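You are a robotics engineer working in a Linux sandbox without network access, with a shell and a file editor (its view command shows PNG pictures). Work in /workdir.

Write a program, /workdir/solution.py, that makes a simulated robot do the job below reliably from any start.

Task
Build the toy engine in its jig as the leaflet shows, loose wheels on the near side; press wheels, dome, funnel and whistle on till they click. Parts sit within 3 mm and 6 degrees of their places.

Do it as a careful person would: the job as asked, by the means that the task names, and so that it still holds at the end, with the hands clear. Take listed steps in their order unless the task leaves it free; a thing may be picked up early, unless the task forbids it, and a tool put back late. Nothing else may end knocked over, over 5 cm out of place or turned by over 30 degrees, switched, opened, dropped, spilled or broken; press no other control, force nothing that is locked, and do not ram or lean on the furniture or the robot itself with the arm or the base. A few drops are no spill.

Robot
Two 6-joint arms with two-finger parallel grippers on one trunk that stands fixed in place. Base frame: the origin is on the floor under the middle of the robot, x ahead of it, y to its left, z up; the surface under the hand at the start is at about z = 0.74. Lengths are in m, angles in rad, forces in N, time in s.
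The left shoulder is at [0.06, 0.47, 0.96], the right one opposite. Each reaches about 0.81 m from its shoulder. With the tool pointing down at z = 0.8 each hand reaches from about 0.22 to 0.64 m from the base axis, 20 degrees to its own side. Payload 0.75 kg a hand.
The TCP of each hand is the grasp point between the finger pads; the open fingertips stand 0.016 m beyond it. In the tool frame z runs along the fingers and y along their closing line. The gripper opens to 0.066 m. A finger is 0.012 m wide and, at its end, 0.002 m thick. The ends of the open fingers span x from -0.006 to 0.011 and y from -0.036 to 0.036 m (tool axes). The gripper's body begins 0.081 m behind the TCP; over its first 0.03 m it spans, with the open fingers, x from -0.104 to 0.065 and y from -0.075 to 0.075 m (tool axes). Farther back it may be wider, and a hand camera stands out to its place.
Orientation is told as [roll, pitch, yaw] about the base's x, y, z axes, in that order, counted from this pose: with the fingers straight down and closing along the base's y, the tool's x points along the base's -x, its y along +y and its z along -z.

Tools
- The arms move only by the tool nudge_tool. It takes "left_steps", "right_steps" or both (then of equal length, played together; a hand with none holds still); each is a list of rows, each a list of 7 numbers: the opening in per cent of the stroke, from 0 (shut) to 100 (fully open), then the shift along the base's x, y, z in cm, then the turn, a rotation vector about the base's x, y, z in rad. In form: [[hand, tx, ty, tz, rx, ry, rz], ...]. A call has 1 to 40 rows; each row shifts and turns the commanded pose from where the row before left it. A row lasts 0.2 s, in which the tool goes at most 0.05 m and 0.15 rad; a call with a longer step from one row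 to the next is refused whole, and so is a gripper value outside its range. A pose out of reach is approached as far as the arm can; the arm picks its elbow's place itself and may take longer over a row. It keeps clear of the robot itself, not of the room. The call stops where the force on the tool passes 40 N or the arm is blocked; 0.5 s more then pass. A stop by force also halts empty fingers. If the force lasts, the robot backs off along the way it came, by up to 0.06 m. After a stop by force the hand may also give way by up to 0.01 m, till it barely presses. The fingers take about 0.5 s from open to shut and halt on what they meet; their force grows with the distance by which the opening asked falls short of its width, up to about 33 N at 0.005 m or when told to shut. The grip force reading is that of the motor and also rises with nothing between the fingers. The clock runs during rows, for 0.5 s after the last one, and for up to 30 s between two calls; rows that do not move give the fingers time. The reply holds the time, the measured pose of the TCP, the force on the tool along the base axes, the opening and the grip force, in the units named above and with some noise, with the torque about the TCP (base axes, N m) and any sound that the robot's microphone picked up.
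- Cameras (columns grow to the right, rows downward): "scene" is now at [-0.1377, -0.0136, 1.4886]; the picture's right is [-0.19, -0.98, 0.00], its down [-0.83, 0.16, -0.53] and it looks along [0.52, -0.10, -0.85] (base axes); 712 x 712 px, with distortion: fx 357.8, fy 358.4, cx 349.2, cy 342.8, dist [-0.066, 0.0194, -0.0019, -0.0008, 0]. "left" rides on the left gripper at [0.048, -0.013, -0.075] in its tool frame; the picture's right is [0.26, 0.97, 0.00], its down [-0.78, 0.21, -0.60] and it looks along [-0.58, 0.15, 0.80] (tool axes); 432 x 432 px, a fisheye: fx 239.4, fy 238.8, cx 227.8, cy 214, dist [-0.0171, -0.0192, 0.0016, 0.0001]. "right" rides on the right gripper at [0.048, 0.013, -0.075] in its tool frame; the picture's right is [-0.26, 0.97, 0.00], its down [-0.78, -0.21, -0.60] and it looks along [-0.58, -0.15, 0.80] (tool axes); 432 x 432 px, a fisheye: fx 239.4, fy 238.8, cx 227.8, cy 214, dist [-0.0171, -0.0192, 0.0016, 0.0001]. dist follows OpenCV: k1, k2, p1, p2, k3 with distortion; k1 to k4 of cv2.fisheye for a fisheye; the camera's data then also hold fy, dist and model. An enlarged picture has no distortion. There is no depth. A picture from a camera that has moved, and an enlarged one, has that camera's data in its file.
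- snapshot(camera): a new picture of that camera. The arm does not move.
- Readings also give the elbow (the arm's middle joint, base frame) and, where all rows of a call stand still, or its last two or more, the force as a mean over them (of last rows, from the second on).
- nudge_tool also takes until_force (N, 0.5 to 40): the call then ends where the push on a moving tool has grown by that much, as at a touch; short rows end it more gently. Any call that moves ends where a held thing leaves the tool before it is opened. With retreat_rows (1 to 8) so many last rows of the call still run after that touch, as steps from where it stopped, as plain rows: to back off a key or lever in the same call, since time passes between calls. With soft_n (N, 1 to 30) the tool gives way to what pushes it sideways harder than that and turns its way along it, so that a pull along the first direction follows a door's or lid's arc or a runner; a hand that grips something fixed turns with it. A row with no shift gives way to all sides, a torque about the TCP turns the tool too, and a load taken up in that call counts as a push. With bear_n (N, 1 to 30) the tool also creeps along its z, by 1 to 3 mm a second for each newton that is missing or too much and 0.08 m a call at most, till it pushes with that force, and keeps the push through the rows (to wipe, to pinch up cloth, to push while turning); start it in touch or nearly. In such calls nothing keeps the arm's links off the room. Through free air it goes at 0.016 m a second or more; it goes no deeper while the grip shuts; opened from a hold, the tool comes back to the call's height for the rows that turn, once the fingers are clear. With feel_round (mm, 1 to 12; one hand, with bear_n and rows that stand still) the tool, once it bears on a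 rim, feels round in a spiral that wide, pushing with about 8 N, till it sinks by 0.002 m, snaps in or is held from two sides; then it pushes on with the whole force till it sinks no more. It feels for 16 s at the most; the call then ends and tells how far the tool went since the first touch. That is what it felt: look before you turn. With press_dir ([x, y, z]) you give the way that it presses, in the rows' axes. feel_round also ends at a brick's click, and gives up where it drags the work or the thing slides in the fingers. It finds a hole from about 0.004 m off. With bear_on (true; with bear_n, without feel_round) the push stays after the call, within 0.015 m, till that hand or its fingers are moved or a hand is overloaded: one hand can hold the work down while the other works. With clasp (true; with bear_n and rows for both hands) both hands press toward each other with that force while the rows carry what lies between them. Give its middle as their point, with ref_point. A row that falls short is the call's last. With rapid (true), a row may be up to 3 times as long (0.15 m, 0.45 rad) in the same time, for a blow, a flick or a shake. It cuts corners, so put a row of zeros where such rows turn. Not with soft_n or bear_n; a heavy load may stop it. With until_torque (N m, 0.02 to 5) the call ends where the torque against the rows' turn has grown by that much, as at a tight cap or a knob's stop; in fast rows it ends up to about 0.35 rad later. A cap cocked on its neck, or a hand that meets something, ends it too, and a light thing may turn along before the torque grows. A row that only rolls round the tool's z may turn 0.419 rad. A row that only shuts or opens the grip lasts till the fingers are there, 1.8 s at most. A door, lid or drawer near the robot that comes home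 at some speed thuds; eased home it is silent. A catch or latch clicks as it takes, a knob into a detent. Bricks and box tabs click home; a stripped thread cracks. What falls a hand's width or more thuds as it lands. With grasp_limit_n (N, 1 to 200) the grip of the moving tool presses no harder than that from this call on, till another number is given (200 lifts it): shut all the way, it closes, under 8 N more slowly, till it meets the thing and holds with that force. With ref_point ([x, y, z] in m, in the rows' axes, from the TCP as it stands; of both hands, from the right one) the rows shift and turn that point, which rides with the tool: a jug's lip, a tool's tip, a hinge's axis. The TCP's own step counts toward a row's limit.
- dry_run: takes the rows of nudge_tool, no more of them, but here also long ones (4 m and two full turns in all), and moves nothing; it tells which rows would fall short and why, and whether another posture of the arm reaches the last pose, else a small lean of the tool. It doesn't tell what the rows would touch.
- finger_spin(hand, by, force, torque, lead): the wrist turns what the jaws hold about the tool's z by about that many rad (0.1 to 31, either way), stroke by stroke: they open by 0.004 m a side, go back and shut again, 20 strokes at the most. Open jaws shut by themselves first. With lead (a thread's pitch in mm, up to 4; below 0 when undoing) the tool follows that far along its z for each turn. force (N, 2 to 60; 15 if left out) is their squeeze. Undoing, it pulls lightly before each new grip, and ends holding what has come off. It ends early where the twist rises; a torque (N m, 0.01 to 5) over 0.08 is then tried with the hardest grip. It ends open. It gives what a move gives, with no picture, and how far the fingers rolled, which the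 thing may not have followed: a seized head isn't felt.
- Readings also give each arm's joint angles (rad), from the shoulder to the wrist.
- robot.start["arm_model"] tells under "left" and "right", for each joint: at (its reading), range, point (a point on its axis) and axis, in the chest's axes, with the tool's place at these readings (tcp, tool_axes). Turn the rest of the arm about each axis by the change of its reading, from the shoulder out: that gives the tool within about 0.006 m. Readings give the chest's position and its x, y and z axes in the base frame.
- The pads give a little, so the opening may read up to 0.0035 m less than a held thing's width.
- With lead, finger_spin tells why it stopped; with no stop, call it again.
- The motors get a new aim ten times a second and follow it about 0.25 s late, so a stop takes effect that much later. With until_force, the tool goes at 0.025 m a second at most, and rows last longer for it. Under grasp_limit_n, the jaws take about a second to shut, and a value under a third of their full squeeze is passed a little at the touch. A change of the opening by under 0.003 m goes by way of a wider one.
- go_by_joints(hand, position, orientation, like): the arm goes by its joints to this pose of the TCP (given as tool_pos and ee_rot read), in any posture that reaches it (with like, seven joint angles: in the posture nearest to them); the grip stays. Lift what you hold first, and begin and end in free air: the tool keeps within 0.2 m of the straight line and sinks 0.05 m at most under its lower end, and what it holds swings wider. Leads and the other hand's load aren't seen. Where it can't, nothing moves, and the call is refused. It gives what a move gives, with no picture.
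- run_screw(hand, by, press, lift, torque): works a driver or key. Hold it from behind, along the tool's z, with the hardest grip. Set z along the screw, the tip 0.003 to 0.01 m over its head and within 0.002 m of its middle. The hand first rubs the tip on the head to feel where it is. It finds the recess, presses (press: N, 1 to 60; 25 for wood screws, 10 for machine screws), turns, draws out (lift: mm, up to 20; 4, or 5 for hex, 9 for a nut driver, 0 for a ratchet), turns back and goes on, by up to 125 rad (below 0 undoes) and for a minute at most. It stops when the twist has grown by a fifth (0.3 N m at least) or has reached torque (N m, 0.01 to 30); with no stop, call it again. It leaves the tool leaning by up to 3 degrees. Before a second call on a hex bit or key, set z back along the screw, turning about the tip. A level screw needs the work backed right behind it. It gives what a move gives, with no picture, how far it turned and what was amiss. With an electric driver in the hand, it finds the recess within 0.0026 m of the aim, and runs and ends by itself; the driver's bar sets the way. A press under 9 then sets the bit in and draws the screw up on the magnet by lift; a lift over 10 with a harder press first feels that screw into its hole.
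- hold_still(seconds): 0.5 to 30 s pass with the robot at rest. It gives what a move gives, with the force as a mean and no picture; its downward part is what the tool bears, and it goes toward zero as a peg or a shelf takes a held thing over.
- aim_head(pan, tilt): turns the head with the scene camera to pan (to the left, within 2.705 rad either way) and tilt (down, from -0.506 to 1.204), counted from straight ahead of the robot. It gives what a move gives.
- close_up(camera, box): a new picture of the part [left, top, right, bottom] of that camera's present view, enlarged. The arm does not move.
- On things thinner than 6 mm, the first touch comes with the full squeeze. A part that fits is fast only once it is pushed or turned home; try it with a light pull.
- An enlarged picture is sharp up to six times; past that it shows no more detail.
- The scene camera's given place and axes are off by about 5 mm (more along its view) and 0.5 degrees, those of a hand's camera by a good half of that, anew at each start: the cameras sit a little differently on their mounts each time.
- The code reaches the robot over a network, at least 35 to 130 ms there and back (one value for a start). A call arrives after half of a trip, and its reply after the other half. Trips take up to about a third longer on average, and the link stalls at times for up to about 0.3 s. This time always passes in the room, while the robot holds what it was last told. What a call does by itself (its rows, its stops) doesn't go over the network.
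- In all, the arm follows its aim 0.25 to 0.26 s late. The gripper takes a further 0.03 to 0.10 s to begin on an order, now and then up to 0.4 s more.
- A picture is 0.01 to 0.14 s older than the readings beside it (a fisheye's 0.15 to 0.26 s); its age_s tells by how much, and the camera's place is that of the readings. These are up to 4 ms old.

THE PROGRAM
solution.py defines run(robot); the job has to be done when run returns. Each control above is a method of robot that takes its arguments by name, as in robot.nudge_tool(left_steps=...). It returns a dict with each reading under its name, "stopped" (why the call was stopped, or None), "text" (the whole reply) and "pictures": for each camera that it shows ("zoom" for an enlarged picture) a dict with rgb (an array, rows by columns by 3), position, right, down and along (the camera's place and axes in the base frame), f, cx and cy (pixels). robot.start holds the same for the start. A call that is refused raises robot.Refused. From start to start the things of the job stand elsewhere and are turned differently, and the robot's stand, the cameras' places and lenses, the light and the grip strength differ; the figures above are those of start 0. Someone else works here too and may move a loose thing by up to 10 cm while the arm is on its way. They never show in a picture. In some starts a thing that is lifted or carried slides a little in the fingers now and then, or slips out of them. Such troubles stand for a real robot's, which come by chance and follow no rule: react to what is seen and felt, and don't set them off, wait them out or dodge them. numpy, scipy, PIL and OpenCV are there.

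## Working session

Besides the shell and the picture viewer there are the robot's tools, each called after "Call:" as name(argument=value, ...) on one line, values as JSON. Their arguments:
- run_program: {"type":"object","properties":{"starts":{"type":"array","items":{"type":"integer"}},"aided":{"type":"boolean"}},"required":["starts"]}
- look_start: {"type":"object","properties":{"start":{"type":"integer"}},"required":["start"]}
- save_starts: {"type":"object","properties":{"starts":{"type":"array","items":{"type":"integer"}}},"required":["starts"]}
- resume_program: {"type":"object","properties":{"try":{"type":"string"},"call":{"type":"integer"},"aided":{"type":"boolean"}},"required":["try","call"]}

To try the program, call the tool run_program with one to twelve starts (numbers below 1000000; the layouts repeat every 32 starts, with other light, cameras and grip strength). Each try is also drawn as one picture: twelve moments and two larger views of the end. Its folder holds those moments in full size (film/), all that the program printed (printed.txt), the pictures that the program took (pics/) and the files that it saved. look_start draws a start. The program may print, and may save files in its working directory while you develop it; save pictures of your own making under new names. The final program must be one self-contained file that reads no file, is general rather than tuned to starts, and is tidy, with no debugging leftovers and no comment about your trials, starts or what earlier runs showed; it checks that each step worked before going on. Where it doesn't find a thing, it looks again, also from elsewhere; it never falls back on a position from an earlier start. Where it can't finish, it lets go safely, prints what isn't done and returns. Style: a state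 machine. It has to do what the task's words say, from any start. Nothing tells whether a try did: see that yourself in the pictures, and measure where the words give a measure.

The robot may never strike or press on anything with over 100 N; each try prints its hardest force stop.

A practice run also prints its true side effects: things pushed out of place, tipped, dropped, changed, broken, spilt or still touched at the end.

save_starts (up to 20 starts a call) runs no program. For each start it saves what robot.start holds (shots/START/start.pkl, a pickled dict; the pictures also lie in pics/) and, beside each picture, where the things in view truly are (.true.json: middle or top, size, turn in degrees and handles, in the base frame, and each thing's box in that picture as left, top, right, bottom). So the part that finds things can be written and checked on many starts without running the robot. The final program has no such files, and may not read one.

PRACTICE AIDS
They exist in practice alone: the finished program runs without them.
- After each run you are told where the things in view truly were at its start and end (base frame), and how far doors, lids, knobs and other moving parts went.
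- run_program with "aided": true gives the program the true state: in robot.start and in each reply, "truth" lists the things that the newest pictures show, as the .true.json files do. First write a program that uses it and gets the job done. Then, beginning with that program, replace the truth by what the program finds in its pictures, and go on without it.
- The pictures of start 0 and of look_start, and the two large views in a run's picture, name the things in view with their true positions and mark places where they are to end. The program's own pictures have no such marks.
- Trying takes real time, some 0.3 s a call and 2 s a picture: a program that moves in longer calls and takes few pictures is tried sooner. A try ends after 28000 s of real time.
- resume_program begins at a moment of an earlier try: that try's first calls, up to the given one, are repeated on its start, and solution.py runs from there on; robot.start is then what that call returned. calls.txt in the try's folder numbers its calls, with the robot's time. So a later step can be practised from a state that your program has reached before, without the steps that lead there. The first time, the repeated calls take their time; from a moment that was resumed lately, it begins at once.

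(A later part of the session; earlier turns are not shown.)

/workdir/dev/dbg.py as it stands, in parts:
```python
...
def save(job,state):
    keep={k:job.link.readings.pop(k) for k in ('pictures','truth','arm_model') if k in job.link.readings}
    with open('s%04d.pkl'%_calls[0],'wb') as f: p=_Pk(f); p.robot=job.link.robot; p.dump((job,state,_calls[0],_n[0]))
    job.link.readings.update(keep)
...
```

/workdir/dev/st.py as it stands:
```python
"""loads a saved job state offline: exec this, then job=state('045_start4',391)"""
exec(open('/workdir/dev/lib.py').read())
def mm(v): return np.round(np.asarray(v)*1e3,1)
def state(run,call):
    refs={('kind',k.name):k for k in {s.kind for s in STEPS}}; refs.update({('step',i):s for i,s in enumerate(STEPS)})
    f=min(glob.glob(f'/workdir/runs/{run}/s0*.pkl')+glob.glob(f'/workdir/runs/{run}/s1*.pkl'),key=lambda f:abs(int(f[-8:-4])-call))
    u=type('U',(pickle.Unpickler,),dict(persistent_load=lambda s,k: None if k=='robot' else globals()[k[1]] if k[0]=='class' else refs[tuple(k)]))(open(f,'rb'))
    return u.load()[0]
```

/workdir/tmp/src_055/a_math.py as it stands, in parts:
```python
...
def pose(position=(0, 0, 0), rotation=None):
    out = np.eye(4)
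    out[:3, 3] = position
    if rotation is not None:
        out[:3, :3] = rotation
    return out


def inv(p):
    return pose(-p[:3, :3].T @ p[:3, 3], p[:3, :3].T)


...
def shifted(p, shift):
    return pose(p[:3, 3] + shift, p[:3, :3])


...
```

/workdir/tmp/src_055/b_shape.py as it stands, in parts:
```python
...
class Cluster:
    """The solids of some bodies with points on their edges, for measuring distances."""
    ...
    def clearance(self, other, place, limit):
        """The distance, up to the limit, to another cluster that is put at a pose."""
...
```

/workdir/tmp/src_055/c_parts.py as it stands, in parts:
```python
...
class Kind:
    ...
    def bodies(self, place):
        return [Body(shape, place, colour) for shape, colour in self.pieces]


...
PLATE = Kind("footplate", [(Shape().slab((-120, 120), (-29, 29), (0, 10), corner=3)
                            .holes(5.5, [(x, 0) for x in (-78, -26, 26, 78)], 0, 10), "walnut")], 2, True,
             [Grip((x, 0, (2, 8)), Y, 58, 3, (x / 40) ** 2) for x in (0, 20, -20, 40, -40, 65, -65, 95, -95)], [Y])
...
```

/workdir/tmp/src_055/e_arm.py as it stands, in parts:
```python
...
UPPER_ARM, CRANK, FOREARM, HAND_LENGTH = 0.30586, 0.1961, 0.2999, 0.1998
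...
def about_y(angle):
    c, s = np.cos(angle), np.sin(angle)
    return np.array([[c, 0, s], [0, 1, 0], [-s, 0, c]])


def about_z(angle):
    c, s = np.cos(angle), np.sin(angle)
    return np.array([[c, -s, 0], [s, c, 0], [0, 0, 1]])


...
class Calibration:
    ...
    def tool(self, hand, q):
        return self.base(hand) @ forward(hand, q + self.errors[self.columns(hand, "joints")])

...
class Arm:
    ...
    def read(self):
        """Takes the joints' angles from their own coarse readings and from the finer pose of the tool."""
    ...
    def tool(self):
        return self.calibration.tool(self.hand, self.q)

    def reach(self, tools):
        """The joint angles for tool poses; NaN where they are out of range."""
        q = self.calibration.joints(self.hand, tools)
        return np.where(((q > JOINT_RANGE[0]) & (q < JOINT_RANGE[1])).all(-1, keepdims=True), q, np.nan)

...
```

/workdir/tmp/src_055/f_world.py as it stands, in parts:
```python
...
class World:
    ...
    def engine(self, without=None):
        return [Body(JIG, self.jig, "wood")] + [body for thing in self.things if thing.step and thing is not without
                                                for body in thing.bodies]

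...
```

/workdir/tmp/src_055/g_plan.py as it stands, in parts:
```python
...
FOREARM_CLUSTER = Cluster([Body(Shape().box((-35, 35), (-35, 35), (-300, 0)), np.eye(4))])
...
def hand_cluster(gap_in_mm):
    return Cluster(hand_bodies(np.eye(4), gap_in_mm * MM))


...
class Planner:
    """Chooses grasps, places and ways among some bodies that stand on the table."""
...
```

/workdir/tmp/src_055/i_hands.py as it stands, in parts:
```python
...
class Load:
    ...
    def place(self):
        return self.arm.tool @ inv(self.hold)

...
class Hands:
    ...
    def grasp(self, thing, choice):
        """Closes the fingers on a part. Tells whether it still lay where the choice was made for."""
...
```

View /workdir/runs/055_start17/film.png

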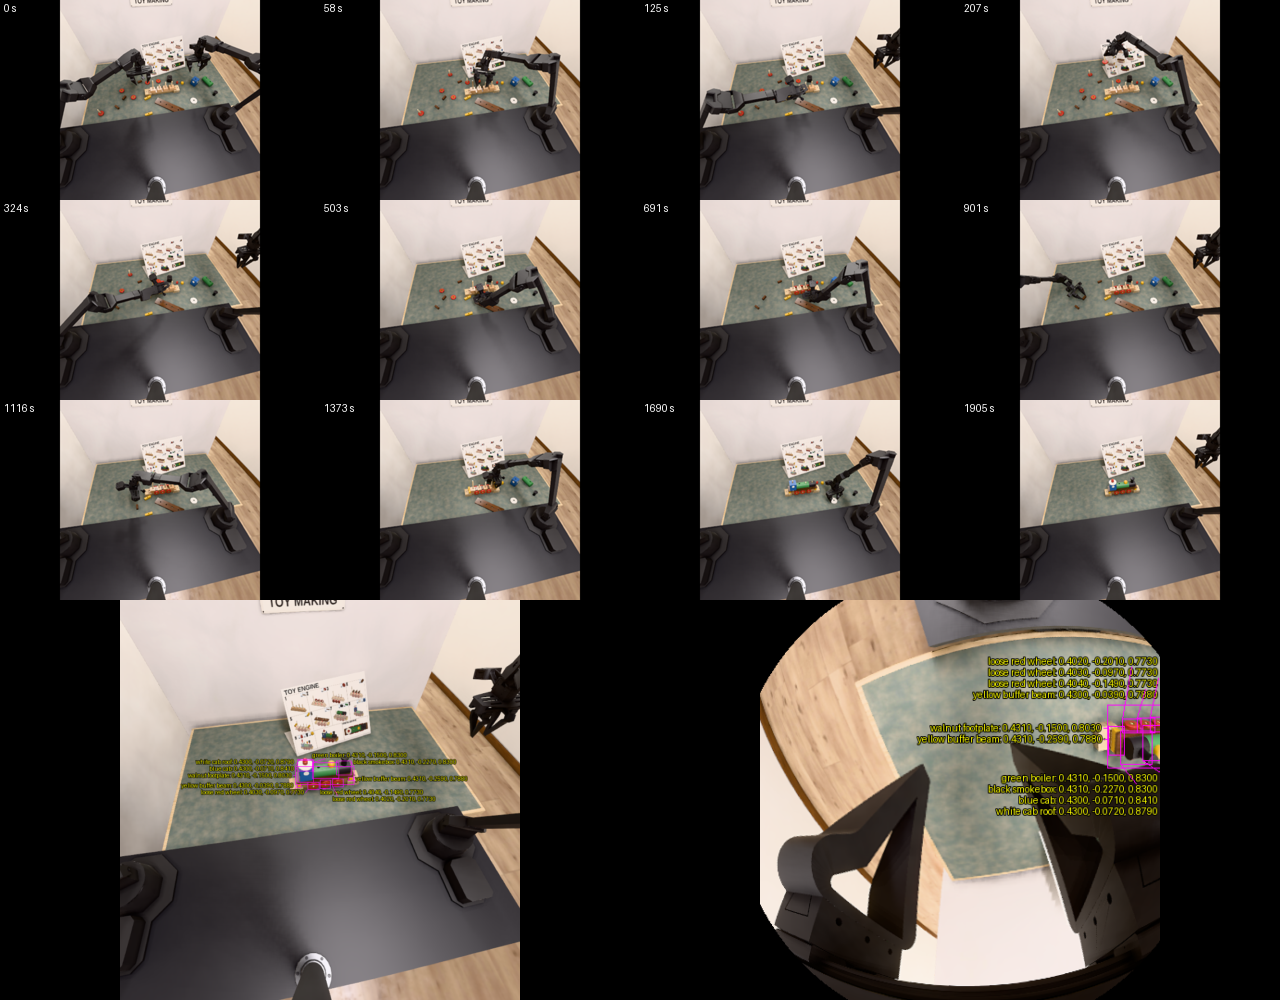

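```bash
cd /workdir; f(){ grep -n "TROUBLE" -B$2 -A$3 runs/055_start$1/o.txt | sed 's/  */ /g; s/\[ /[/g; s/^[0-9]*[-:]//' | cut -c1-150; }; echo 16; f 16 16 14; echo 20; f 20 9 8
```

```text
16
 827 settle n 1 [1.2 -0.7 0.9 -4.4 0.8 -2.7]
 829 settle n 2 [-0.3 0.7 -0.5 -0.5 4.8 -3.2]
 830 gap 0.0 -> 42.4
 832 FIT call 558 real 710
 833 held v122 0.97 n 70 0.97 [0.5 -0.3 -0.3 0.1 2.8 3.2] gap 42.4
 843 engine v123 0.84/304 [-0.2 0.8 0.1]
 843 held v123 0.96 n 53 0.96 [-0. -0. 0.1 -0.7 -2.4 0.3] gap 42.4
 843 axle v124 0.75/404 True tip [-33.2 52.9 35.2] tilt 3.0
 846 settle n 1 [-0.6 -0.5 0.1 -2.3 1.3 3.5]
 847 bore v126 0.50/126 hole 0.84 True True tip in wheel [-0. -0.6 -9.3] in jig [-33. 52.8 35.6]
 850 bore v128 0.38/159 hole 0.86 True False tip in wheel [0. 0.3 -6.5] in jig [-33. 52.8 35.6]
 852 bore v130 0.45/194 hole 0.87 True True tip in wheel [-0.7 0.8 -2.1] in jig [-32.8 52.8 35.6]
 854 bore v132 0.43/186 hole 0.85 True True tip in wheel [-0.8 1. -1.6] in jig [-32.9 52.9 35.6]
 857 bore v134 0.46/195 hole 0.84 True True tip in wheel [-0.6 1.4 -2.5] in jig [-33.3 52.8 35.5]
 859 bore v136 0.42/157 hole 0.84 True True tip in wheel [0.1 -0.3 -3. ] in jig [-33.1 52.8 35.5]
 861 AX #592 35/5/72 31/0/90 29/1/87 ['fit', 'thread']
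 861 TROUBLE the wheel at +52 mm has missed its axle
 861 RECOVER call 592 real 743
 862 AX #593 - 31/0/90 29/1/87 ['unload', 'withdraw', 'glide']
 872 held v137 0.99 n 71 0.99 [0.1 -0.1 -0.1 0.9 0.5 2.2] gap 42.4
 876 adv False n 4 end -1.5 miss [-0.8 0. -1.8 -1.8 -0.7 2. ] lag [0.4 0.3 4.8]
 879 gap 66.0 -> 65.4
 881 locate wheel v138 1.00/67 True [1.2 0.4 2. 0. 0. 0. ]
 881 PUSH_BACK call 608 real 757
 881 T before flush []
 881 poke the axle at +52 mm None
 881 T after flush []
 881 SURVEY call 608 real 758
 899 engine v139 0.84/191 [-0.3 0.7 0.6]
 899 locate wheel v140 0.75/96 True [-2. 0.7 -1.5 0. 0. 0. ]
 899 examine the wheel at +0 mm True
20
 119 engine v19 0.95/245 [0. 0.1 -0.2]
 128 engine v20 0.97/131 [0.2 0.3 0. ]
 140 engine v21 0.86/146 [-0. -0.1 -0.1]
 147 engine v22 0.96/185 [0.3 0.1 -0.4]
 154 engine v23 0.95/216 [-0.2 -0.3 0.4]
 154 PLAN s75 [the axle at +52 mm] axle at [577. 492.] left lean 45>45 w 8.0 cost 1.0+1.2 FIT 4s
 154 PICK call 75 real 154
 168 locate axle v24 0.00/31 False [0. 0. 0. 0. 0. 0.]
 168 search v24 []
 168 TROUBLE the axle is not where it was
 168 RECOVER call 80 real 163
 168 SURVEY call 80 real 163
 175 survey missing [] fallen []
 175 PLAN s89 [the axle at +52 mm] axle at [514. 543.] left lean 45>45 w 8.0 cost 1.0+1.2 FIT 4s
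 175 PICK call 89 real 187
 189 locate axle v32 0.94/43 True [0.8 3.2 -0.8 0. 0. 0. ]
 192 locate axle v33 0.93/47 True [-0.1 0.1 -0.1 0. 0. 0. ]
 194 settle n 1 [0.5 0.5 -0.2 1.7 2.6 5.6]
-
 236 AX #139 28/0/90 - - ['rest_axle', 'rest_axle', 'advance']
 238 adv False n 5 end -2.5 miss [1.4 -1.7 -0.1 1.9 -0.8 -1.2] lag [5.1 2.4 -0.6]
 238 RELEASE l 9 [-1.4 0.9 1.1] lag [-5. -2.4 0.6] 28/0/90 - -
 240 AX #142 - - - ['fit', 'let_go', 'set_gap']
 240 gap 30.0 -> 29.7
 241 INSPECT call 143 real 240
 241 TRUE the axle at +52 mm [(array([72., 1., 0.]), 0, 2.0)]
 242 engine v40 0.92/193 [-0.3 0.4 0.2]
 242 axle v40 0.37/109 False tip [-34. 52. 33.] tilt 0.0
 242 TROUBLE the axle at +52 mm does not show in its place
 242 RECOVER call 145 real 243
 242 SURVEY call 145 real 243
 250 engine v41 0.98/163 [-0.5 -0.5 0.2]
 250 axle v42 0.07/78 False tip [-34. 52. 33.] tilt 0.0
 265 engine v43 0.82/142 [-1. 0.2 0.1]
 265 axle v44 0.13/57 False tip [-34. 52. 33.] tilt 0.0
 265 examine the axle at +52 mm False
 273 survey missing [] fallen []
```

```bash
cd /workdir; f(){ grep -n "TROUBLE" -B$2 -A$3 runs/055_start$1/o.txt | sed 's/  */ /g; s/\[ /[/g; s/^[0-9]*[-:]//' | cut -c1-150; }; echo 26; f 26 14 7; echo 23; f 23 11 3;
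```

```text
26
 649 AX #376 78/1/88 79/1/88 79/6/90 ['fit', 'lower', 'advance']
 649 adv True n 5 end 6.0 miss [0.7 -0.1 -5.5 -1.1 -0.3 -4.4] lag [-0.5 0.4 1. ]
 650 AX #377 78/1/88 79/1/88 78/2/89 ['fit', 'lower', 'advance']
 650 adv True n 1 end 3.0 miss [2.1 -0.1 -1.7 -2.1 -2.8 -4.9] lag [-1.9 0.4 -0.1]
 650 AX #378 79/1/88 79/1/87 79/1/88 ['rest_axle', 'rest_axle', 'glide']
 652 AX #380 79/1/88 79/1/87 79/2/88 ['rest_axle', 'rest_axle', 'advance']
 652 adv False n 2 end -2.5 miss [-1.4 0.2 -0.5 0.7 3.6 -2.1] lag [1.3 -0.3 -0.3]
 652 RELEASE l 3 [1.4 -0.3 1.5] lag [-1.4 0.3 0.2] 79/1/88 79/1/87 79/2/88
 653 AX #381 79/1/88 79/1/87 - ['fit', 'let_go', 'set_gap']
 653 gap 30.0 -> 29.9
 654 INSPECT call 382 real 745
 654 TRUE the axle at -52 mm [(array([7., 47., 1.]), 87, -92.0)]
 655 engine v81 0.79/231 [-0.7 0.4 -0. ]
 655 axle v81 0.36/75 False tip [-34. -52. 33.] tilt 0.0
 655 TROUBLE the axle at -52 mm does not show in its place
 655 RECOVER call 384 real 746
 655 SURVEY call 384 real 746
 671 engine v82 0.85/174 [-0.2 -0.1 1.1]
 671 axle v83 0.92/79 True tip [-34.9 -0.3 37.6] tilt 3.5
 671 examine the axle at +0 mm True
 690 engine v84 0.97/142 [-0.5 -0.4 0.7]
 690 axle v85 0.03/114 False tip [-34. -52. 33.] tilt 0.0
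-
 873 gap 0.0 -> 41.1
 875 FIT call 549 real 918
 876 held v130 0.98 n 69 0.98 [0.7 -0.1 0. 8. 17.7 8.8] gap 41.1
 886 engine v131 0.83/302 [-0.7 -0.4 -0. ]
 886 held v131 0.98 n 44 0.98 [-0. -0. 0.1 -0. -4. -0.4] gap 41.1
 886 axle v132 0.77/427 True tip [-33.3 52.3 36.2] tilt 3.7
 889 settle n 2 [-0.8 -0.1 0.5 1.7 -2. -1.2]
 890 bore v134 0.58/108 hole 0.91 True True tip in wheel [0.5 -0.6 -8.8] in jig [-33. 52.7 36.6]
 892 bore v136 0.52/125 hole 0.90 True True tip in wheel [0. -0.1 -6.1] in jig [-32.8 52.3 36.5]
 895 bore v138 0.55/115 hole 0.92 True True tip in wheel [1.2 0. -2.9] in jig [-32.5 52.6 36.4]
 897 bore v140 0.60/120 hole 0.91 True True tip in wheel [1.4 -0.3 -2.4] in jig [-32.2 52.3 36.6]
 899 bore v142 0.51/118 hole 0.92 True True tip in wheel [1.4 -0. -2.2] in jig [-32.1 52.3 36.5]
 901 bore v144 0.53/119 hole 0.91 True True tip in wheel [0.6 0.7 -2.5] in jig [-31.8 52.2 36.4]
 902 AX #584 80/2/83 81/0/90 79/1/88 ['fit', 'thread']
 902 TROUBLE the wheel at +52 mm has missed its axle
 902 RECOVER call 584 real 949
 903 AX #585 - 81/0/90 79/1/88 ['unload', 'withdraw', 'glide']
 913 held v145 1.00 n 69 1.00 [0.1 0. -0.2 -0.2 -8.3 2.1] gap 41.1
 917 adv False n 4 end -1.5 miss [-0.4 -0.2 -0.9 0.4 0.7 -2.5] lag [-0.1 -0.4 3.9]
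 920 gap 66.0 -> 66.0
 922 locate wheel v146 1.00/67 True [-0.2 -0.4 0.9 0. 0. 0. ]
 922 PUSH_BACK call 600 real 962
23
 639 gap 0.0 -> 42.8
 640 FIT call 478 real 585
 642 held v110 0.99 n 64 0.99 [0.3 0. -0.1 3.2 1.3 4.9] gap 42.8
 652 engine v111 0.83/282 [-1. 0.3 0.2]
 652 held v111 1.00 n 51 1.00 [-0.1 -0. 0.2 0. -0.1 0.2] gap 42.8
 652 axle v112 0.12/409 False tip [-32.3 -52.7 36.7] tilt 4.3
 655 settle n 1 [0.6 -0.2 0. 5.9 4. -2.5]
 656 bore v114 0.27/155 hole 0.99 True False tip in wheel [-0.5 -0.7 -9.8] in jig [-32.3 -52.7 36.7]
 658 bore v116 0.32/190 hole 0.99 True False tip in wheel [0.5 0.4 -6.2] in jig [-32.3 -52.7 36.7]
 661 bore v118 0.25/172 hole 0.99 True False tip in wheel [-0.4 1. -2.1] in jig [-32.3 -52.7 36.7]
 663 bore v120 0.22/173 hole 0.98 True False tip in wheel [-0.1 0.5 -1.9] in jig [-32.3 -52.7 36.7]
 663 TROUBLE the axle for the wheel at -52 mm does not show
 663 RECOVER call 503 real 610
 676 held v121 1.00 n 61 1.00 [1. -0. 0.9 2. -12.5 0.8] gap 41.7
 682 adv False n 5 end -1.5 miss [-0.6 0.4 0.1 2.7 -2.6 1.4] lag [0. 0.2 3.7]
```

```bash
cd /workdir; grep -E "PLAN|TROUBLE|held|RELEASE|RAKE|examine|survey|search|AX " runs/055_start25/o.txt | awk '$1<900' | sed 's/  */ /g; s/\[ /[/g' | cut -c1-150 | head -70;  grep "TROUBLE" -B9 -A8 runs/055_start24/o.txt | sed 's/  */ /g; s/\[ /[/g' | cut -c1-150
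```

```text
 8 AX #3 - - - []
 8 survey missing [] fallen []
 206 examine roof True
 229 RAKE call 98 real 327
 241 held v28 0.88 n 155 0.88 [-2.1 0. 0.5 -0.2 -3. -1. ] gap 57.5
 260 held v29 0.93 n 155 0.93 [-2.2 0.1 0.4 -2. -3.2 -0.9] gap 57.5
 281 examine roof True
 289 survey missing [] fallen []
 289 PLAN s138 [the axle at +52 mm] roof at [603. -23.] right lean 37>37 w 58.0 cost 2.4+0.9 to [267. 174.] 3s
 321 held v42 0.78 0.78 0.85 n 66 0.78 [-2.1 -0.3 -0.2 -8.8 -6.9 6.8] gap 54.1
 332 PLAN s166 [the axle at +52 mm] buffer beam at [571. 60.] left lean 37>37 w 58.0 cost 3.7+0.8 to [267. 24.] 3s
 355 search v44 [('buffer beam', array([580., -35., 750.]))]
 380 examine buffer beam True
 405 RAKE call 192 real 487
 415 held v49 0.48 0.48 0.41 n 192 0.48 [0. 0. 0. 0. 0. 0.] gap 57.5
 432 held v50 0.92 n 175 0.92 [-0.3 0.1 -0.1 2. -5.1 0.2] gap 57.5
 452 search v52 [('buffer beam', array([611., -37., 750.]))]
 452 examine buffer beam True
 461 survey missing [] fallen []
 461 PLAN s231 [the axle at +52 mm] buffer beam at [611. -37.] right lean 30>30 w 16.0 cost 3.1+1.5 to [607. -451.] 1s
 498 held v63 0.13 0.23 0.64 n 58 0.13 [0. 0. 0. 0. 0. 0.] gap 14.9
 514 PLAN s276 [the axle at +52 mm] axle at [336. 225.] left lean 45>45 w 8.0 cost 1.0+1.2 FIT 2s
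 541 held v68 0.84 0.84 0.86 n 287 0.84 [-0.4 0.9 -0.7 0.6 -5. -6.4] gap 6.7
 552 held v70 0.80 0.80 0.79 n 279 0.80 [0.3 0.2 0.2 -0.6 3.2 -2.1] gap 6.7
 554 held v72 0.79 0.79 0.79 n 281 0.79 [0.2 0.1 0.2 -0.7 2.2 -2.3] gap 6.7
 564 AX #315 80/27/119 - - ['fit', 'lower', 'advance']
 565 AX #316 80/27/120 - - ['fit', 'lower', 'settle']
 566 AX #317 - - - ['fit', 'lower', 'settle']
 568 AX #320 79/26/122 - - ['fit', 'lower', 'advance']
 572 AX #324 - - - ['fit', 'fit', 'advance']
 580 held v74 0.19 0.20 0.18 n 422 0.19 [0.2 0.1 0.2 -0.7 2.2 -2.3] gap 6.5
 580 TROUBLE the axle is not in the fingers as it was
 593 held v76 0.20 0.23 0.26 n 288 0.20 [0.2 0.1 0.2 -0.7 2.2 -2.3] gap 6.5
 609 TROUBLE the axle does not lie as it was set down
 616 survey missing [] fallen []
 616 PLAN s370 [the axle at +52 mm] axle at [415. 287.] left lean 45>45 w 8.0 cost 1.0+1.2 FIT 2s
 639 held v88 0.78 0.78 0.80 n 279 0.78 [-0.2 0.7 -0.5 -2.4 -5.1 1.1] gap 6.5
 650 held v90 0.81 0.81 0.82 n 290 0.81 [0.3 0.1 0.3 -1. 4.5 -1.9] gap 6.9
 652 held v92 0.81 0.81 0.81 n 290 0.81 [0.2 0. 0.2 -0.9 4.6 -2.6] gap 6.9
 662 AX #406 79/26/118 - - ['fit', 'lower', 'settle']
 663 AX #407 79/25/119 - - ['fit', 'lower', 'settle']
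 665 AX #410 79/25/120 - - ['fit', 'lower', 'advance']
 667 AX #412 79/25/121 - - ['fit', 'lower', 'advance']
 669 AX #414 79/26/121 - - ['fit', 'fit', 'advance']
 670 AX #415 - - - ['fit', 'fit', 'advance']
 679 held v94 0.20 0.21 0.21 n 418 0.20 [0.2 0. 0.2 -0.9 4.6 -2.6] gap 6.9
 679 TROUBLE the axle is not in the fingers as it was
 691 held v96 0.24 0.23 0.24 n 322 0.24 [0.2 0. 0.2 -0.9 4.6 -2.6] gap 6.9
 707 TROUBLE the axle does not lie as it was set down
 715 survey missing [] fallen []
 715 PLAN s460 [the axle at +52 mm] axle at [427. 218.] left lean 45>45 w 8.0 cost 1.0+1.2 FIT 3s
 739 held v108 0.86 n 292 0.86 [-0.3 0.9 -0.5 -1.4 -8.6 -4.7] gap 6.9
 750 held v110 0.80 0.81 0.81 n 293 0.80 [0.1 -0.1 0.1 0.8 3.2 -0.1] gap 6.9
 753 held v112 0.83 0.83 0.83 n 298 0.83 [0.2 0. 0.2 0.9 3.3 -0.2] gap 6.9
 763 AX #496 82/26/105 - - ['fit', 'lower', 'advance']
 764 AX #497 83/23/106 - - ['fit', 'lower', 'advance']
 765 AX #498 84/23/106 - - ['fit', 'lower', 'advance']
 766 AX #500 85/22/106 - - ['fit', 'lower', 'advance']
 769 AX #503 86/23/107 - - ['fit', 'lower', 'bear']
 770 AX #504 84/22/106 - - ['fit', 'lower', 'settle']
 771 AX #505 83/22/107 - - ['fit', 'lower', 'settle']
 771 AX #506 82/22/107 - - ['fit', 'lower', 'settle']
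 772 AX #507 79/20/108 - - ['fit', 'lower', 'advance']
 773 AX #508 80/18/108 - - ['fit', 'lower', 'advance']
 774 AX #509 80/17/108 - - ['fit', 'lower', 'advance']
 774 AX #510 81/16/108 - - ['fit', 'lower', 'advance']
 775 AX #511 81/14/109 - - ['fit', 'lower', 'advance']
 776 AX #512 81/13/109 - - ['fit', 'lower', 'advance']
 777 AX #513 82/13/109 - - ['fit', 'lower', 'advance']
 779 AX #516 83/13/110 - - ['fit', 'lower', 'advance']
1416 PLAN s1180 [the cab at +78 mm] cab at [329. -347.] right lean 24>24 w 52.0 cost 0.3+0.6 FIT 0s
1416 PICK call 1180 real 1195
1425 locate cab v193 1.00/99 True [0.2 -1.1 0.4 -0. 0. 3.3]
1428 locate cab v194 0.85/132 True [-0. 0.2 -0.1 0. 0. -0.4]
1429 settle n 0 [-1. -0.2 -1.5 1.8 -3.7 0.5]
1429 settle n 1 [0. 0.4 0.4 2.3 -3.6 0.9]
1431 gap 0.0 -> 51.3
1433 FIT call 1192 real 1205
1434 held v195 0.07 0.07 0.22 n 156 0.07 [0. 0. 0. 0. 0. 0.] gap 51.2
1434 TROUBLE the cab has not come up in the fingers as it was taken
1434 RECOVER call 1194 real 1207
1440 held v196 0.06 0.07 0.99 n 96 0.99 SLID [-18. 0.4 32.4 -10.9 -32. 2. ] gap 51.2
1446 adv False n 5 end -1.5 miss [1.5 1.8 0.3 8.5 -8.9 -4.9] lag [-1.5 -1.7 1.9]
1448 gap 66.0 -> 65.8
1451 locate cab v197 1.00/94 True [-1.9 -1.7 0.5 0. -0. 8.4]
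1451 SURVEY call 1210 real 1220
1457 survey missing [] fallen []
1457 PLAN s1219 [the cab at +78 mm] cab at [322. -322.] right lean 24>24 w 52.0 cost 0.3+0.6 FIT 0s
```

```bash
cd /workdir; awk '$1>=550 && $1<=572' runs/055_start25/o.txt | sed 's/  */ /g; s/\[ /[/g' | cut -c1-130; echo; awk '$1>=648 && $1<=664' runs/055_start25/o.txt | sed 's/  */ /g; s/\[ /[/g' | cut -c1-130; echo; awk '$1>=820 && $1<=960' runs/055_start25/o.txt | grep -E "engine|adv|settle|TRUE|RELEASE|PLAN"| sed 's/  */ /g; s/\[ /[/g' | cut -c1-130 | head -40; python3 -c "
from PIL import Image
d='runs/055_start25/'
ims=[Image.open(d+'v%03d.jpg'%n) for n in (71,72,73)]
m=Image.new('RGB',(648*3,648)); [m.paste(im,(648*k,0)) for k,im in enumerate(ims)]; m.save('tmp/m.png')"
```

```text
 552 engine v69 0.62/298 [0.8 0.8 0.5]
 552 held v70 0.80 0.80 0.79 n 279 0.80 [0.3 0.2 0.2 -0.6 3.2 -2.1] gap 6.7
 554 engine v71 0.63/281 [0.7 0.6 -0. ]
 554 held v72 0.79 0.79 0.79 n 281 0.79 [0.2 0.1 0.2 -0.7 2.2 -2.3] gap 6.7
 557 adv True n 2 end 49.5 miss [0.4 0. -49.4 0.7 1. 3.9] lag [-0.2 0.1 0.3]
 557 settle n 0 [0.4 0. -0.4 0.7 1. 3.9]
 560 adv True n 4 end 42.0 miss [-0.3 -0.4 -41.5 -0.9 3.6 4.8] lag [0.3 0.4 -0. ]
 564 AX #315 80/27/119 - - ['fit', 'lower', 'advance']
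 564 adv True n 5 end 13.5 miss [-1.3 -0.5 -13.6 6.7 0.1 -2.8] lag [2.4 1.5 0.6]
 565 AX #316 80/27/120 - - ['fit', 'lower', 'settle']
 566 AX #317 - - - ['fit', 'lower', 'settle']
 567 settle n 3 [-0.6 -1. 0.3 -2.8 2. -5.7]
 568 AX #320 79/26/122 - - ['fit', 'lower', 'advance']
 569 adv False n 3 end 6.0 miss [-1.6 1.4 -10.8 8.5 7.1 0.9] lag [1.8 -1.1 3.6]
 572 AX #324 - - - ['fit', 'fit', 'advance']

 650 engine v89 0.63/296 [0.3 0.3 0.2]
 650 held v90 0.81 0.81 0.82 n 290 0.81 [0.3 0.1 0.3 -1. 4.5 -1.9] gap 6.9
 652 engine v91 0.64/278 [0.4 0.1 -0. ]
 652 held v92 0.81 0.81 0.81 n 290 0.81 [0.2 0. 0.2 -0.9 4.6 -2.6] gap 6.9
 654 adv True n 1 end 49.5 miss [0.4 0.3 -49.5 -1.5 -4. 3.8] lag [-0.6 0.3 -0.8]
 654 settle n 0 [0.4 0.3 -0.5 -1.5 -4. 3.8]
 658 adv True n 5 end 42.0 miss [-0.6 0.5 -42.2 1.9 2.7 -1.9] lag [0.3 -0.9 1.3]
 662 adv True n 4 end 13.5 miss [-1. -1.1 -13.4 0.7 3.2 -4.7] lag [3.3 0.2 3.3]
 662 AX #406 79/26/118 - - ['fit', 'lower', 'settle']
 663 AX #407 79/25/119 - - ['fit', 'lower', 'settle']
 664 settle n 3 [-0.9 -1.1 2.1 -3.9 -0.9 -3.3]

 823 PLAN s546 [the axle at +52 mm] axle at [528. 282.] left lean 45>45 w 8.0 cost 1.0+1.2 FIT 2s
 842 settle n 0 [0.1 -1. 0.2 1. 3.4 -1. ]
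 845 settle n 4 [0.4 0.5 0.4 -11.8 3.3 7. ]
 861 engine v129 0.88/293 [-1.5 -0.7 -0.5]
 863 engine v131 0.87/280 [-1.2 -0.6 -0.3]
 865 adv True n 1 end 49.5 miss [-0.7 -0.6 -49.2 0.1 -0.3 -2.5] lag [0.3 0.2 0.4]
 866 settle n 1 [0.5 -0.1 0.8 0.1 -1.6 -2. ]
 869 adv True n 4 end 42.0 miss [0.3 0.6 -40.7 2. -2.7 1.2] lag [-1.5 -0.9 -1.2]
 871 AX #581 81/26/90 - - ['fit', 'lower', 'advance']
 872 AX #582 82/18/90 - - ['fit', 'lower', 'advance']
 872 AX #583 81/13/90 - - ['fit', 'lower', 'advance']
 872 adv True n 4 end 13.5 miss [-0.1 -0.3 -12.9 1.3 0.4 1.2] lag [-0.7 -0.6 -0.3]
 872 settle n 0 [-0.1 -0.3 0.1 1.3 0.4 1.2]
 873 AX #584 81/12/90 - - ['fit', 'lower', 'advance']
 874 AX #585 81/9/90 - - ['fit', 'lower', 'advance']
 875 AX #586 81/7/90 - - ['fit', 'lower', 'advance']
 876 AX #587 81/6/90 - - ['fit', 'lower', 'advance']
 876 adv True n 4 end 6.0 miss [-0.1 -0.8 -5.8 1.2 1.8 3.4] lag [0.5 0.4 0.7]
 876 AX #588 81/2/90 - - ['fit', 'lower', 'advance']
 876 adv True n 1 end 3.0 miss [0.6 -0.9 -2. 1.8 -0.9 2.6] lag [-0.2 0.5 -0.2]
 879 AX #591 79/0/90 - - ['rest_axle', 'rest_axle', 'advance']
 879 adv True n 2 end 0.4 miss [-0.3 0.4 0.3 2.9 -1.8 -1. ] lag [-0.1 -0.6 -1.4]
 879 AX #592 79/1/90 - - ['rest_axle', 'rest_axle', 'advance']
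 880 AX #593 78/1/90 - - ['rest_axle', 'rest_axle', 'advance']
 881 adv False n 3 end -2.5 miss [0.6 -0.3 -0.3 -3.7 2. 0. ] lag [2.5 -0.1 -0.5]
 881 RELEASE l 6 [-0.6 1.2 1.3] lag [-2.6 0.1 0.5] 78/1/90 - -
 883 TRUE the axle at +52 mm [(array([51., 6., 0.]), 0, 35.0)]
 884 engine v133 0.87/186 [-0.9 -0.4 0.1]
 896 engine v134 0.98/143 [-0.2 0.1 0.6]
 914 engine v136 0.93/135 [-0.6 0.1 -0.1]
```

View /workdir/tmp/m.png

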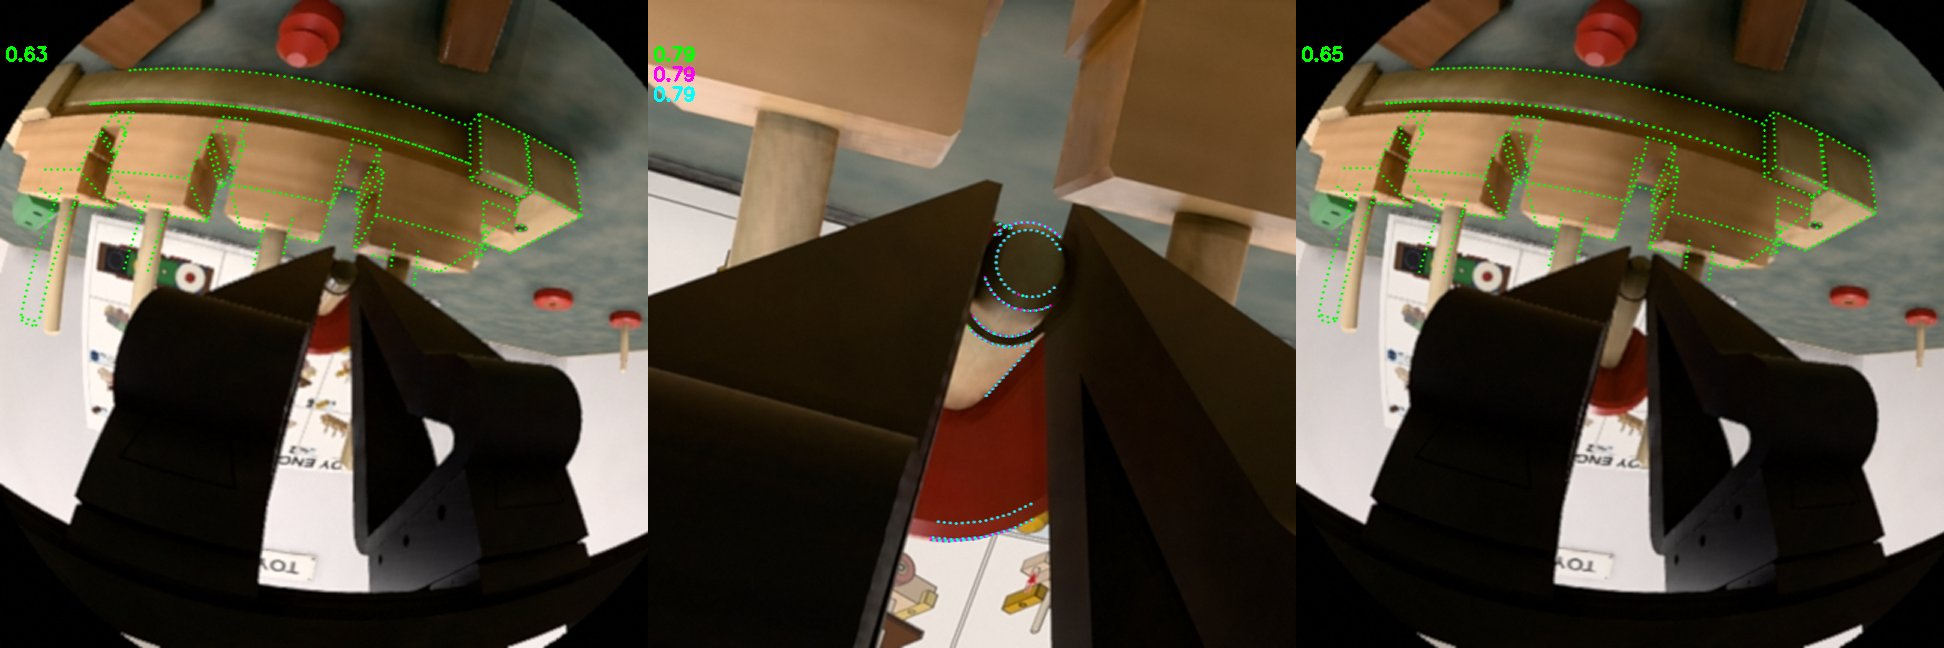

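```bash
cd /workdir; awk '$1>=150 && $1<=545' runs/055_start25/o.txt | sed 's/  */ /g; s/\[ /[/g' | cut -c1-140; ls runs/055_start25/pics | head -5; ls runs/055_start25/pics | wc -l
```

```text
 152 engine v21 0.96/48 [-0.1 -0.1 1.5]
 164 engine v22 0.96/197 [0.1 0.2 0.1]
 171 engine v23 0.97/125 [0.1 0.4 0.1]
 171 VERIFY call 79 real 296
 206 engine v24 0.94/105 [-0. 0.1 0.9]
 206 locate roof v25 0.93/146 True [-1.5 0.2 -0.5 0. 0. 0. ]
 206 examine roof True
 206 PICK call 84 real 312
 222 locate footplate v26 0.99/139 True [-0.5 -0.7 0.7 0. 0. 2.1]
 225 locate footplate v27 0.99/156 True [-0.2 -0. 0.2 0. 0. 0.9]
 226 settle n 0 [0.2 0.8 0. 2.4 -0.4 3.7]
 226 settle n 1 [-0.2 -0.2 0.1 2.3 0.4 2. ]
 228 gap 0.0 -> 57.5
 229 RAKE call 98 real 327
 241 engine v28 0.90/159 [-0.2 -0.1 0.4]
 241 held v28 0.88 n 155 0.88 [-2.1 0. 0.5 -0.2 -3. -1. ] gap 57.5
 245 settle n 3 [0.6 -0.9 0.3 3.8 -1.2 -9.4]
 260 held v29 0.93 n 155 0.93 [-2.2 0.1 0.4 -2. -3.2 -0.9] gap 57.5
 265 adv False n 4 end -1.5 miss [0.5 -0. -0.5 -3.4 4.6 0.1] lag [-0.6 -0. 3.6]
 269 gap 66.0 -> 66.0
 271 locate footplate v30 0.99/157 True [-0.6 -0.1 0.7 0. 0. -0.3]
 271 SURVEY call 124 real 364
 281 engine v31 0.94/124 [-0.4 0. -0.2]
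 281 locate roof v32 0.88/143 True [-4.4 -2.5 -0.2 0. 0. 0. ]
 281 examine roof True
 289 survey missing [] fallen []
 289 PLAN s138 [the axle at +52 mm] roof at [603. -23.] right lean 37>37 w 58.0 cost 2.4+0.9 to [267. 174.] 3s
 289 PICK call 138 real 390
 304 locate roof v40 0.82/65 True [0.4 1.2 0. 0. 0. 0. ]
 307 locate roof v41 0.74/73 True [0.3 -0. -0.1 0. 0. 0. ]
 308 settle n 0 [0. 0.2 0.2 -3. 1.5 0.9]
 309 settle n 1 [-0. 0.6 -0.2 2.1 8.8 1.8]
 310 gap 0.0 -> 54.1
 312 SET_DOWN call 150 real 402
 321 held v42 0.78 0.78 0.85 n 66 0.78 [-2.1 -0.3 -0.2 -8.8 -6.9 6.8] gap 54.1
 326 adv False n 5 end -1.5 miss [-0.2 -1.2 -0.2 -5.4 -2.1 1.1] lag [0.3 1. 4.3]
 330 gap 66.0 -> 66.0
 332 locate roof v43 0.68/69 True [-0.1 1.5 0.1 0. 0. 0. ]
 332 PLAN s166 [the axle at +52 mm] buffer beam at [571. 60.] left lean 37>37 w 58.0 cost 3.7+0.8 to [267. 24.] 3s
 332 PICK call 166 real 422
 355 locate buffer beam v44 0.02/67 False [0. 0. 0. 0. 0. 0.]
 355 search v44 [('buffer beam', array([580., -35., 750.]))]
 355 VERIFY call 173 real 460
 380 engine v45 0.91/103 [-0.2 -0. 0.8]
 380 locate buffer beam v46 1.00/121 True [-1. 0.8 -0.2 0. 0. 7.1]
 380 examine buffer beam True
 380 PICK call 178 real 473
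 397 locate footplate v47 0.99/159 True [-0. 0.1 -0.2 -0. -0. -1.3]
 400 locate footplate v48 0.98/174 True [0. -0.2 0.1 -0. 0. 0.7]
 401 settle n 0 [-0.3 -1.1 -1.3 -3.5 2. -1.7]
 402 settle n 1 [0.4 -0.1 0.2 -3.4 2.5 -1.2]
 404 gap 0.0 -> 57.5
 405 RAKE call 192 real 487
 415 engine v49 0.00/0 none
 415 held v49 0.48 0.48 0.41 n 192 0.48 [0. 0. 0. 0. 0. 0.] gap 57.5
 417 settle n 1 [0.8 -0.2 0.3 -1.3 -4.2 -1.5]
 432 held v50 0.92 n 175 0.92 [-0.3 0.1 -0.1 2. -5.1 0.2] gap 57.5
 437 adv False n 5 end -1.5 miss [-0.2 -1.2 -0.1 -0. 1.1 1.8] lag [0.6 1. 3.7]
 440 gap 66.0 -> 66.1
 442 locate footplate v51 0.98/171 True [1. 0.1 -0.3 -0. -0. -4.1]
 442 SURVEY call 217 real 517
 452 engine v52 0.76/111 [-0.2 -0.3 -0.5]
 452 locate buffer beam v53 0.12/123 False [0. 0. 0. 0. 0. 0.]
 452 search v52 [('buffer beam', array([611., -37., 750.]))]
 452 examine buffer beam True
 461 survey missing [] fallen []
 461 PLAN s231 [the axle at +52 mm] buffer beam at [611. -37.] right lean 30>30 w 16.0 cost 3.1+1.5 to [607. -451.] 1s
 461 PICK call 231 real 539
 475 locate buffer beam v61 0.91/54 True [-0.4 -0.2 0. -0. 0. 0.4]
 478 locate buffer beam v62 0.91/66 True [-0.1 -0.1 -0. -0. 0. 0.5]
 484 settle n 6 [-1.8 0. -0.5 2.2 3.5 3.3]
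 487 settle n 4 [-0.7 0. 0.3 -2.4 0.3 4.9]
 488 gap 0.0 -> 14.9
 490 SET_DOWN call 252 real 555
 498 held v63 0.13 0.23 0.64 n 58 0.13 [0. 0. 0. 0. 0. 0.] gap 14.9
 509 adv False n 13 end -12.0 miss [-0.7 0.4 0.6 -2.5 2.6 -2.4] lag [1.7 -2.1 3.8]
 512 gap 38.0 -> 38.0
 514 locate buffer beam v64 1.00/64 True [10.1 2.6 0.7 0. 0. -265.6]
 514 PLAN s276 [the axle at +52 mm] axle at [336. 225.] left lean 45>45 w 8.0 cost 1.0+1.2 FIT 2s
 514 PICK call 276 real 574
 531 locate axle v65 0.99/33 True [-1.5 1.9 -0.3 0. 0. 0. ]
 533 locate axle v66 0.98/50 True [0.2 -0.1 0.6 0. 0. 0. ]
 534 settle n 0 [0.7 0.3 1. -2. 1.8 3.6]
 537 settle n 3 [1. 0.2 -0.1 -0.6 -2.6 -6.9]
 538 gap 0.0 -> 6.7
 540 FIT call 291 real 587
 541 held v68 0.84 0.84 0.86 n 287 0.84 [-0.4 0.9 -0.7 0.6 -5. -6.4] gap 6.7
000_left.json
000_left.png
000_right.json
000_right.png
000_scene.json
676
```

```bash
cd /workdir; python3 -c "
from PIL import Image
d='runs/055_start25/'
ims=[Image.open(d+'v%03d.jpg'%n).resize((600,600)) for n in (45,49,52,61,62,63)]
m=Image.new('RGB',(1800,1200)); [m.paste(im,(600*(k%3),600*(k//3))) for k,im in enumerate(ims)]; m.save('tmp/m.png')"
```

```text
(no output)
```

View /workdir/tmp/m.png

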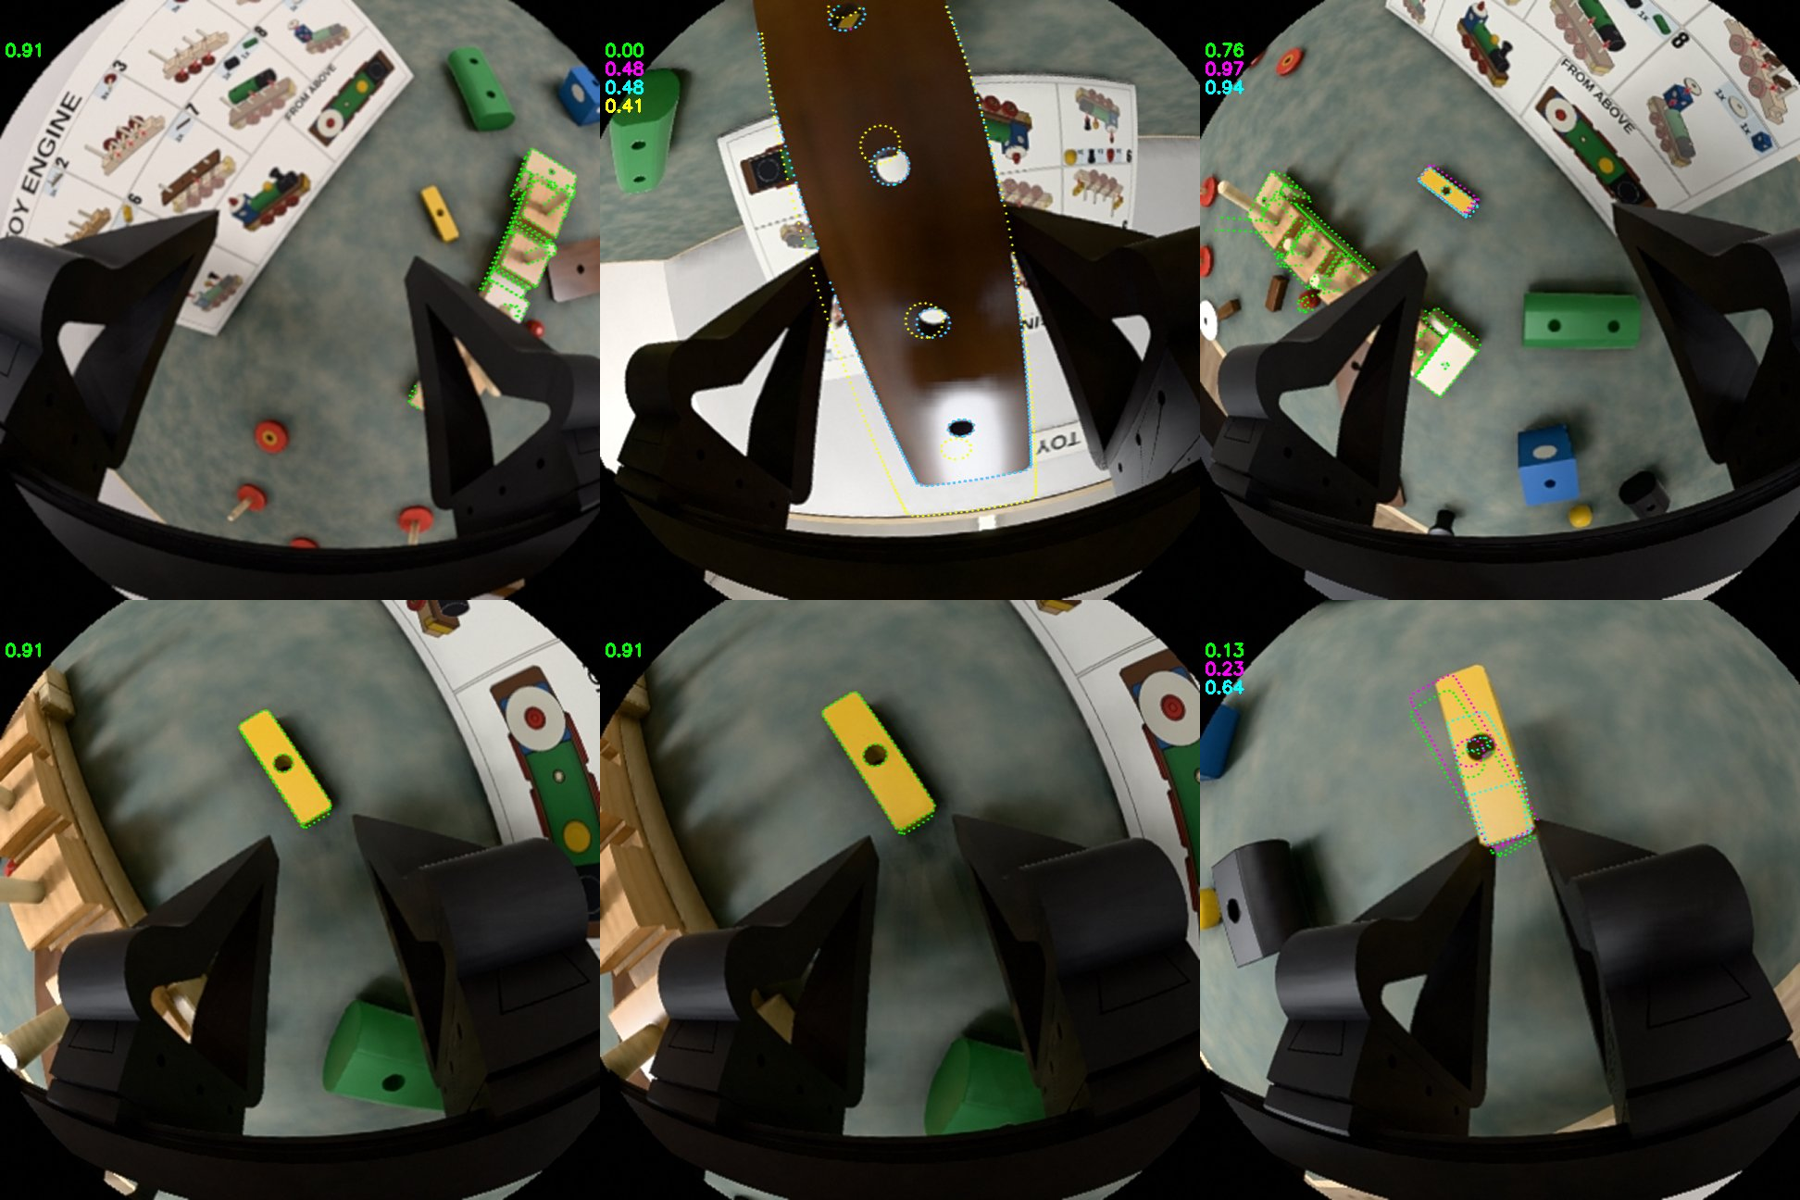

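```bash
cd /workdir; sed -n 192,217p runs/055_start25/calls.txt | tr '\n' ';' | cut -c1-900; echo; cat > tmp/a.py <<'EOF'
exec(open('/workdir/dev/st.py').read())
job=state('055_start25',178); w=job.world; p=job.plan; arm=p.put.arm
print(arm.hand,'stroke',mm(p.stroke),'jig',mm(w.jig[:3,3]),'tool',mm(p.put.tool[:3,3]),p.put.tool[:3,2].round(2),'plate x',p.put.place[:3,0].round(2),p.put.cost)
pl=Planner(w,job.arms,w.engine())
plate=Cluster(PLATE.bodies(inv(p.put.grasp.tool)))
for s in (0,.25,.5,.75,1,1.1):
  for z in (0,.035):
    t=shifted(p.put.tool,p.stroke*s+Z*z); q=arm.reach(t)
    fore = pose(t[:3, 3] - t[:3, 2] * HAND_LENGTH, about_z(q[0]) @ about_y(q[1] + q[2]))
    print(s,z,'hand',mm(pl.obstacles.clearance(hand_cluster(58),t,.05)),'plate',mm(pl.obstacles.clearance(plate,t,.05)),'fore',mm(pl.obstacles.clearance(FOREARM_CLUSTER,fore,.05)),q.round(2))
EOF
python3 tmp/a.py; ls runs/055_start25/film
```

```text
192 405.1 s nudge_tool;193 407.4 s nudge_tool;194 411.8 s nudge_tool;195 414.0 s nudge_tool;196 415.0 s hold_still;197 415.1 s snapshot;198 416.4 s nudge_tool;199 417.2 s nudge_tool;200 419.6 s nudge_tool;201 421.2 s nudge_tool;202 423.7 s nudge_tool;203 428.1 s nudge_tool;204 430.7 s nudge_tool;205 431.7 s hold_still;206 431.8 s snapshot;207 433.2 s nudge_tool;208 434.0 s nudge_tool;209 434.7 s nudge_tool;210 435.5 s nudge_tool;211 436.2 s nudge_tool;212 437.0 s nudge_tool;213 438.2 s nudge_tool;214 439.9 s nudge_tool;215 440.8 s nudge_tool;216 441.9 s hold_still;217 441.9 s snapshot;

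right stroke [55.   0.2  0. ] jig [486.9  -0.6 740. ] tool [561.6 -35.2 868.3] [ 0.85  0.   -0.53] plate x [0.34 0.   0.94] 2.0811820115512063
0 0 hand 8.9 plate 15.0 fore 50.0 [ 0.93  0.9   1.1  -1.22  0.83  1.66]
0 0.035 hand 27.4 plate 14.7 fore 50.0 [ 0.93  0.85  1.08 -1.16  0.86  1.57]
0.25 0 hand -2.8 plate 28.0 fore 50.0 [ 0.92  0.93  1.03 -1.19  0.83  1.61]
0.25 0.035 hand 17.0 plate 25.6 fore 50.0 [ 0.92  0.88  1.02 -1.13  0.85  1.52]
0.5 0 hand -8.4 plate 34.0 fore 50.0 [ 0.9   0.97  0.96 -1.16  0.82  1.55]
0.5 0.035 hand 21.2 plate 36.1 fore 50.0 [ 0.9   0.92  0.95 -1.1   0.85  1.47]
0.75 0 hand -1.2 plate 44.3 fore 50.0 [ 0.88  1.01  0.88 -1.12  0.83  1.49]
0.75 0.035 hand 26.4 plate 43.8 fore 50.0 [ 0.88  0.96  0.86 -1.07  0.86  1.41]
1 0 hand 7.3 plate 50.0 fore 50.0 [ 0.86  1.06  0.79 -1.08  0.83  1.43]
1 0.035 hand 31.7 plate 50.0 fore 50.0 [ 0.86  1.01  0.77 -1.03  0.87  1.34]
1.1 0 hand 11.9 plate 50.0 fore 50.0 [ 0.85  1.08  0.74 -1.06  0.84  1.4 ]
1.1 0.035 hand 35.0 plate 50.0 fore 50.0 [ 0.85  1.03  0.72 -1.01  0.87  1.31]
00_0s.png
01_62s.png
02_151s.png
03_264s.png
04_416s.png
05_616s.png
06_914s.png
07_1081s.png
08_1332s.png
09_1637s.png
10_2120s.png
11_2448s.png
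```

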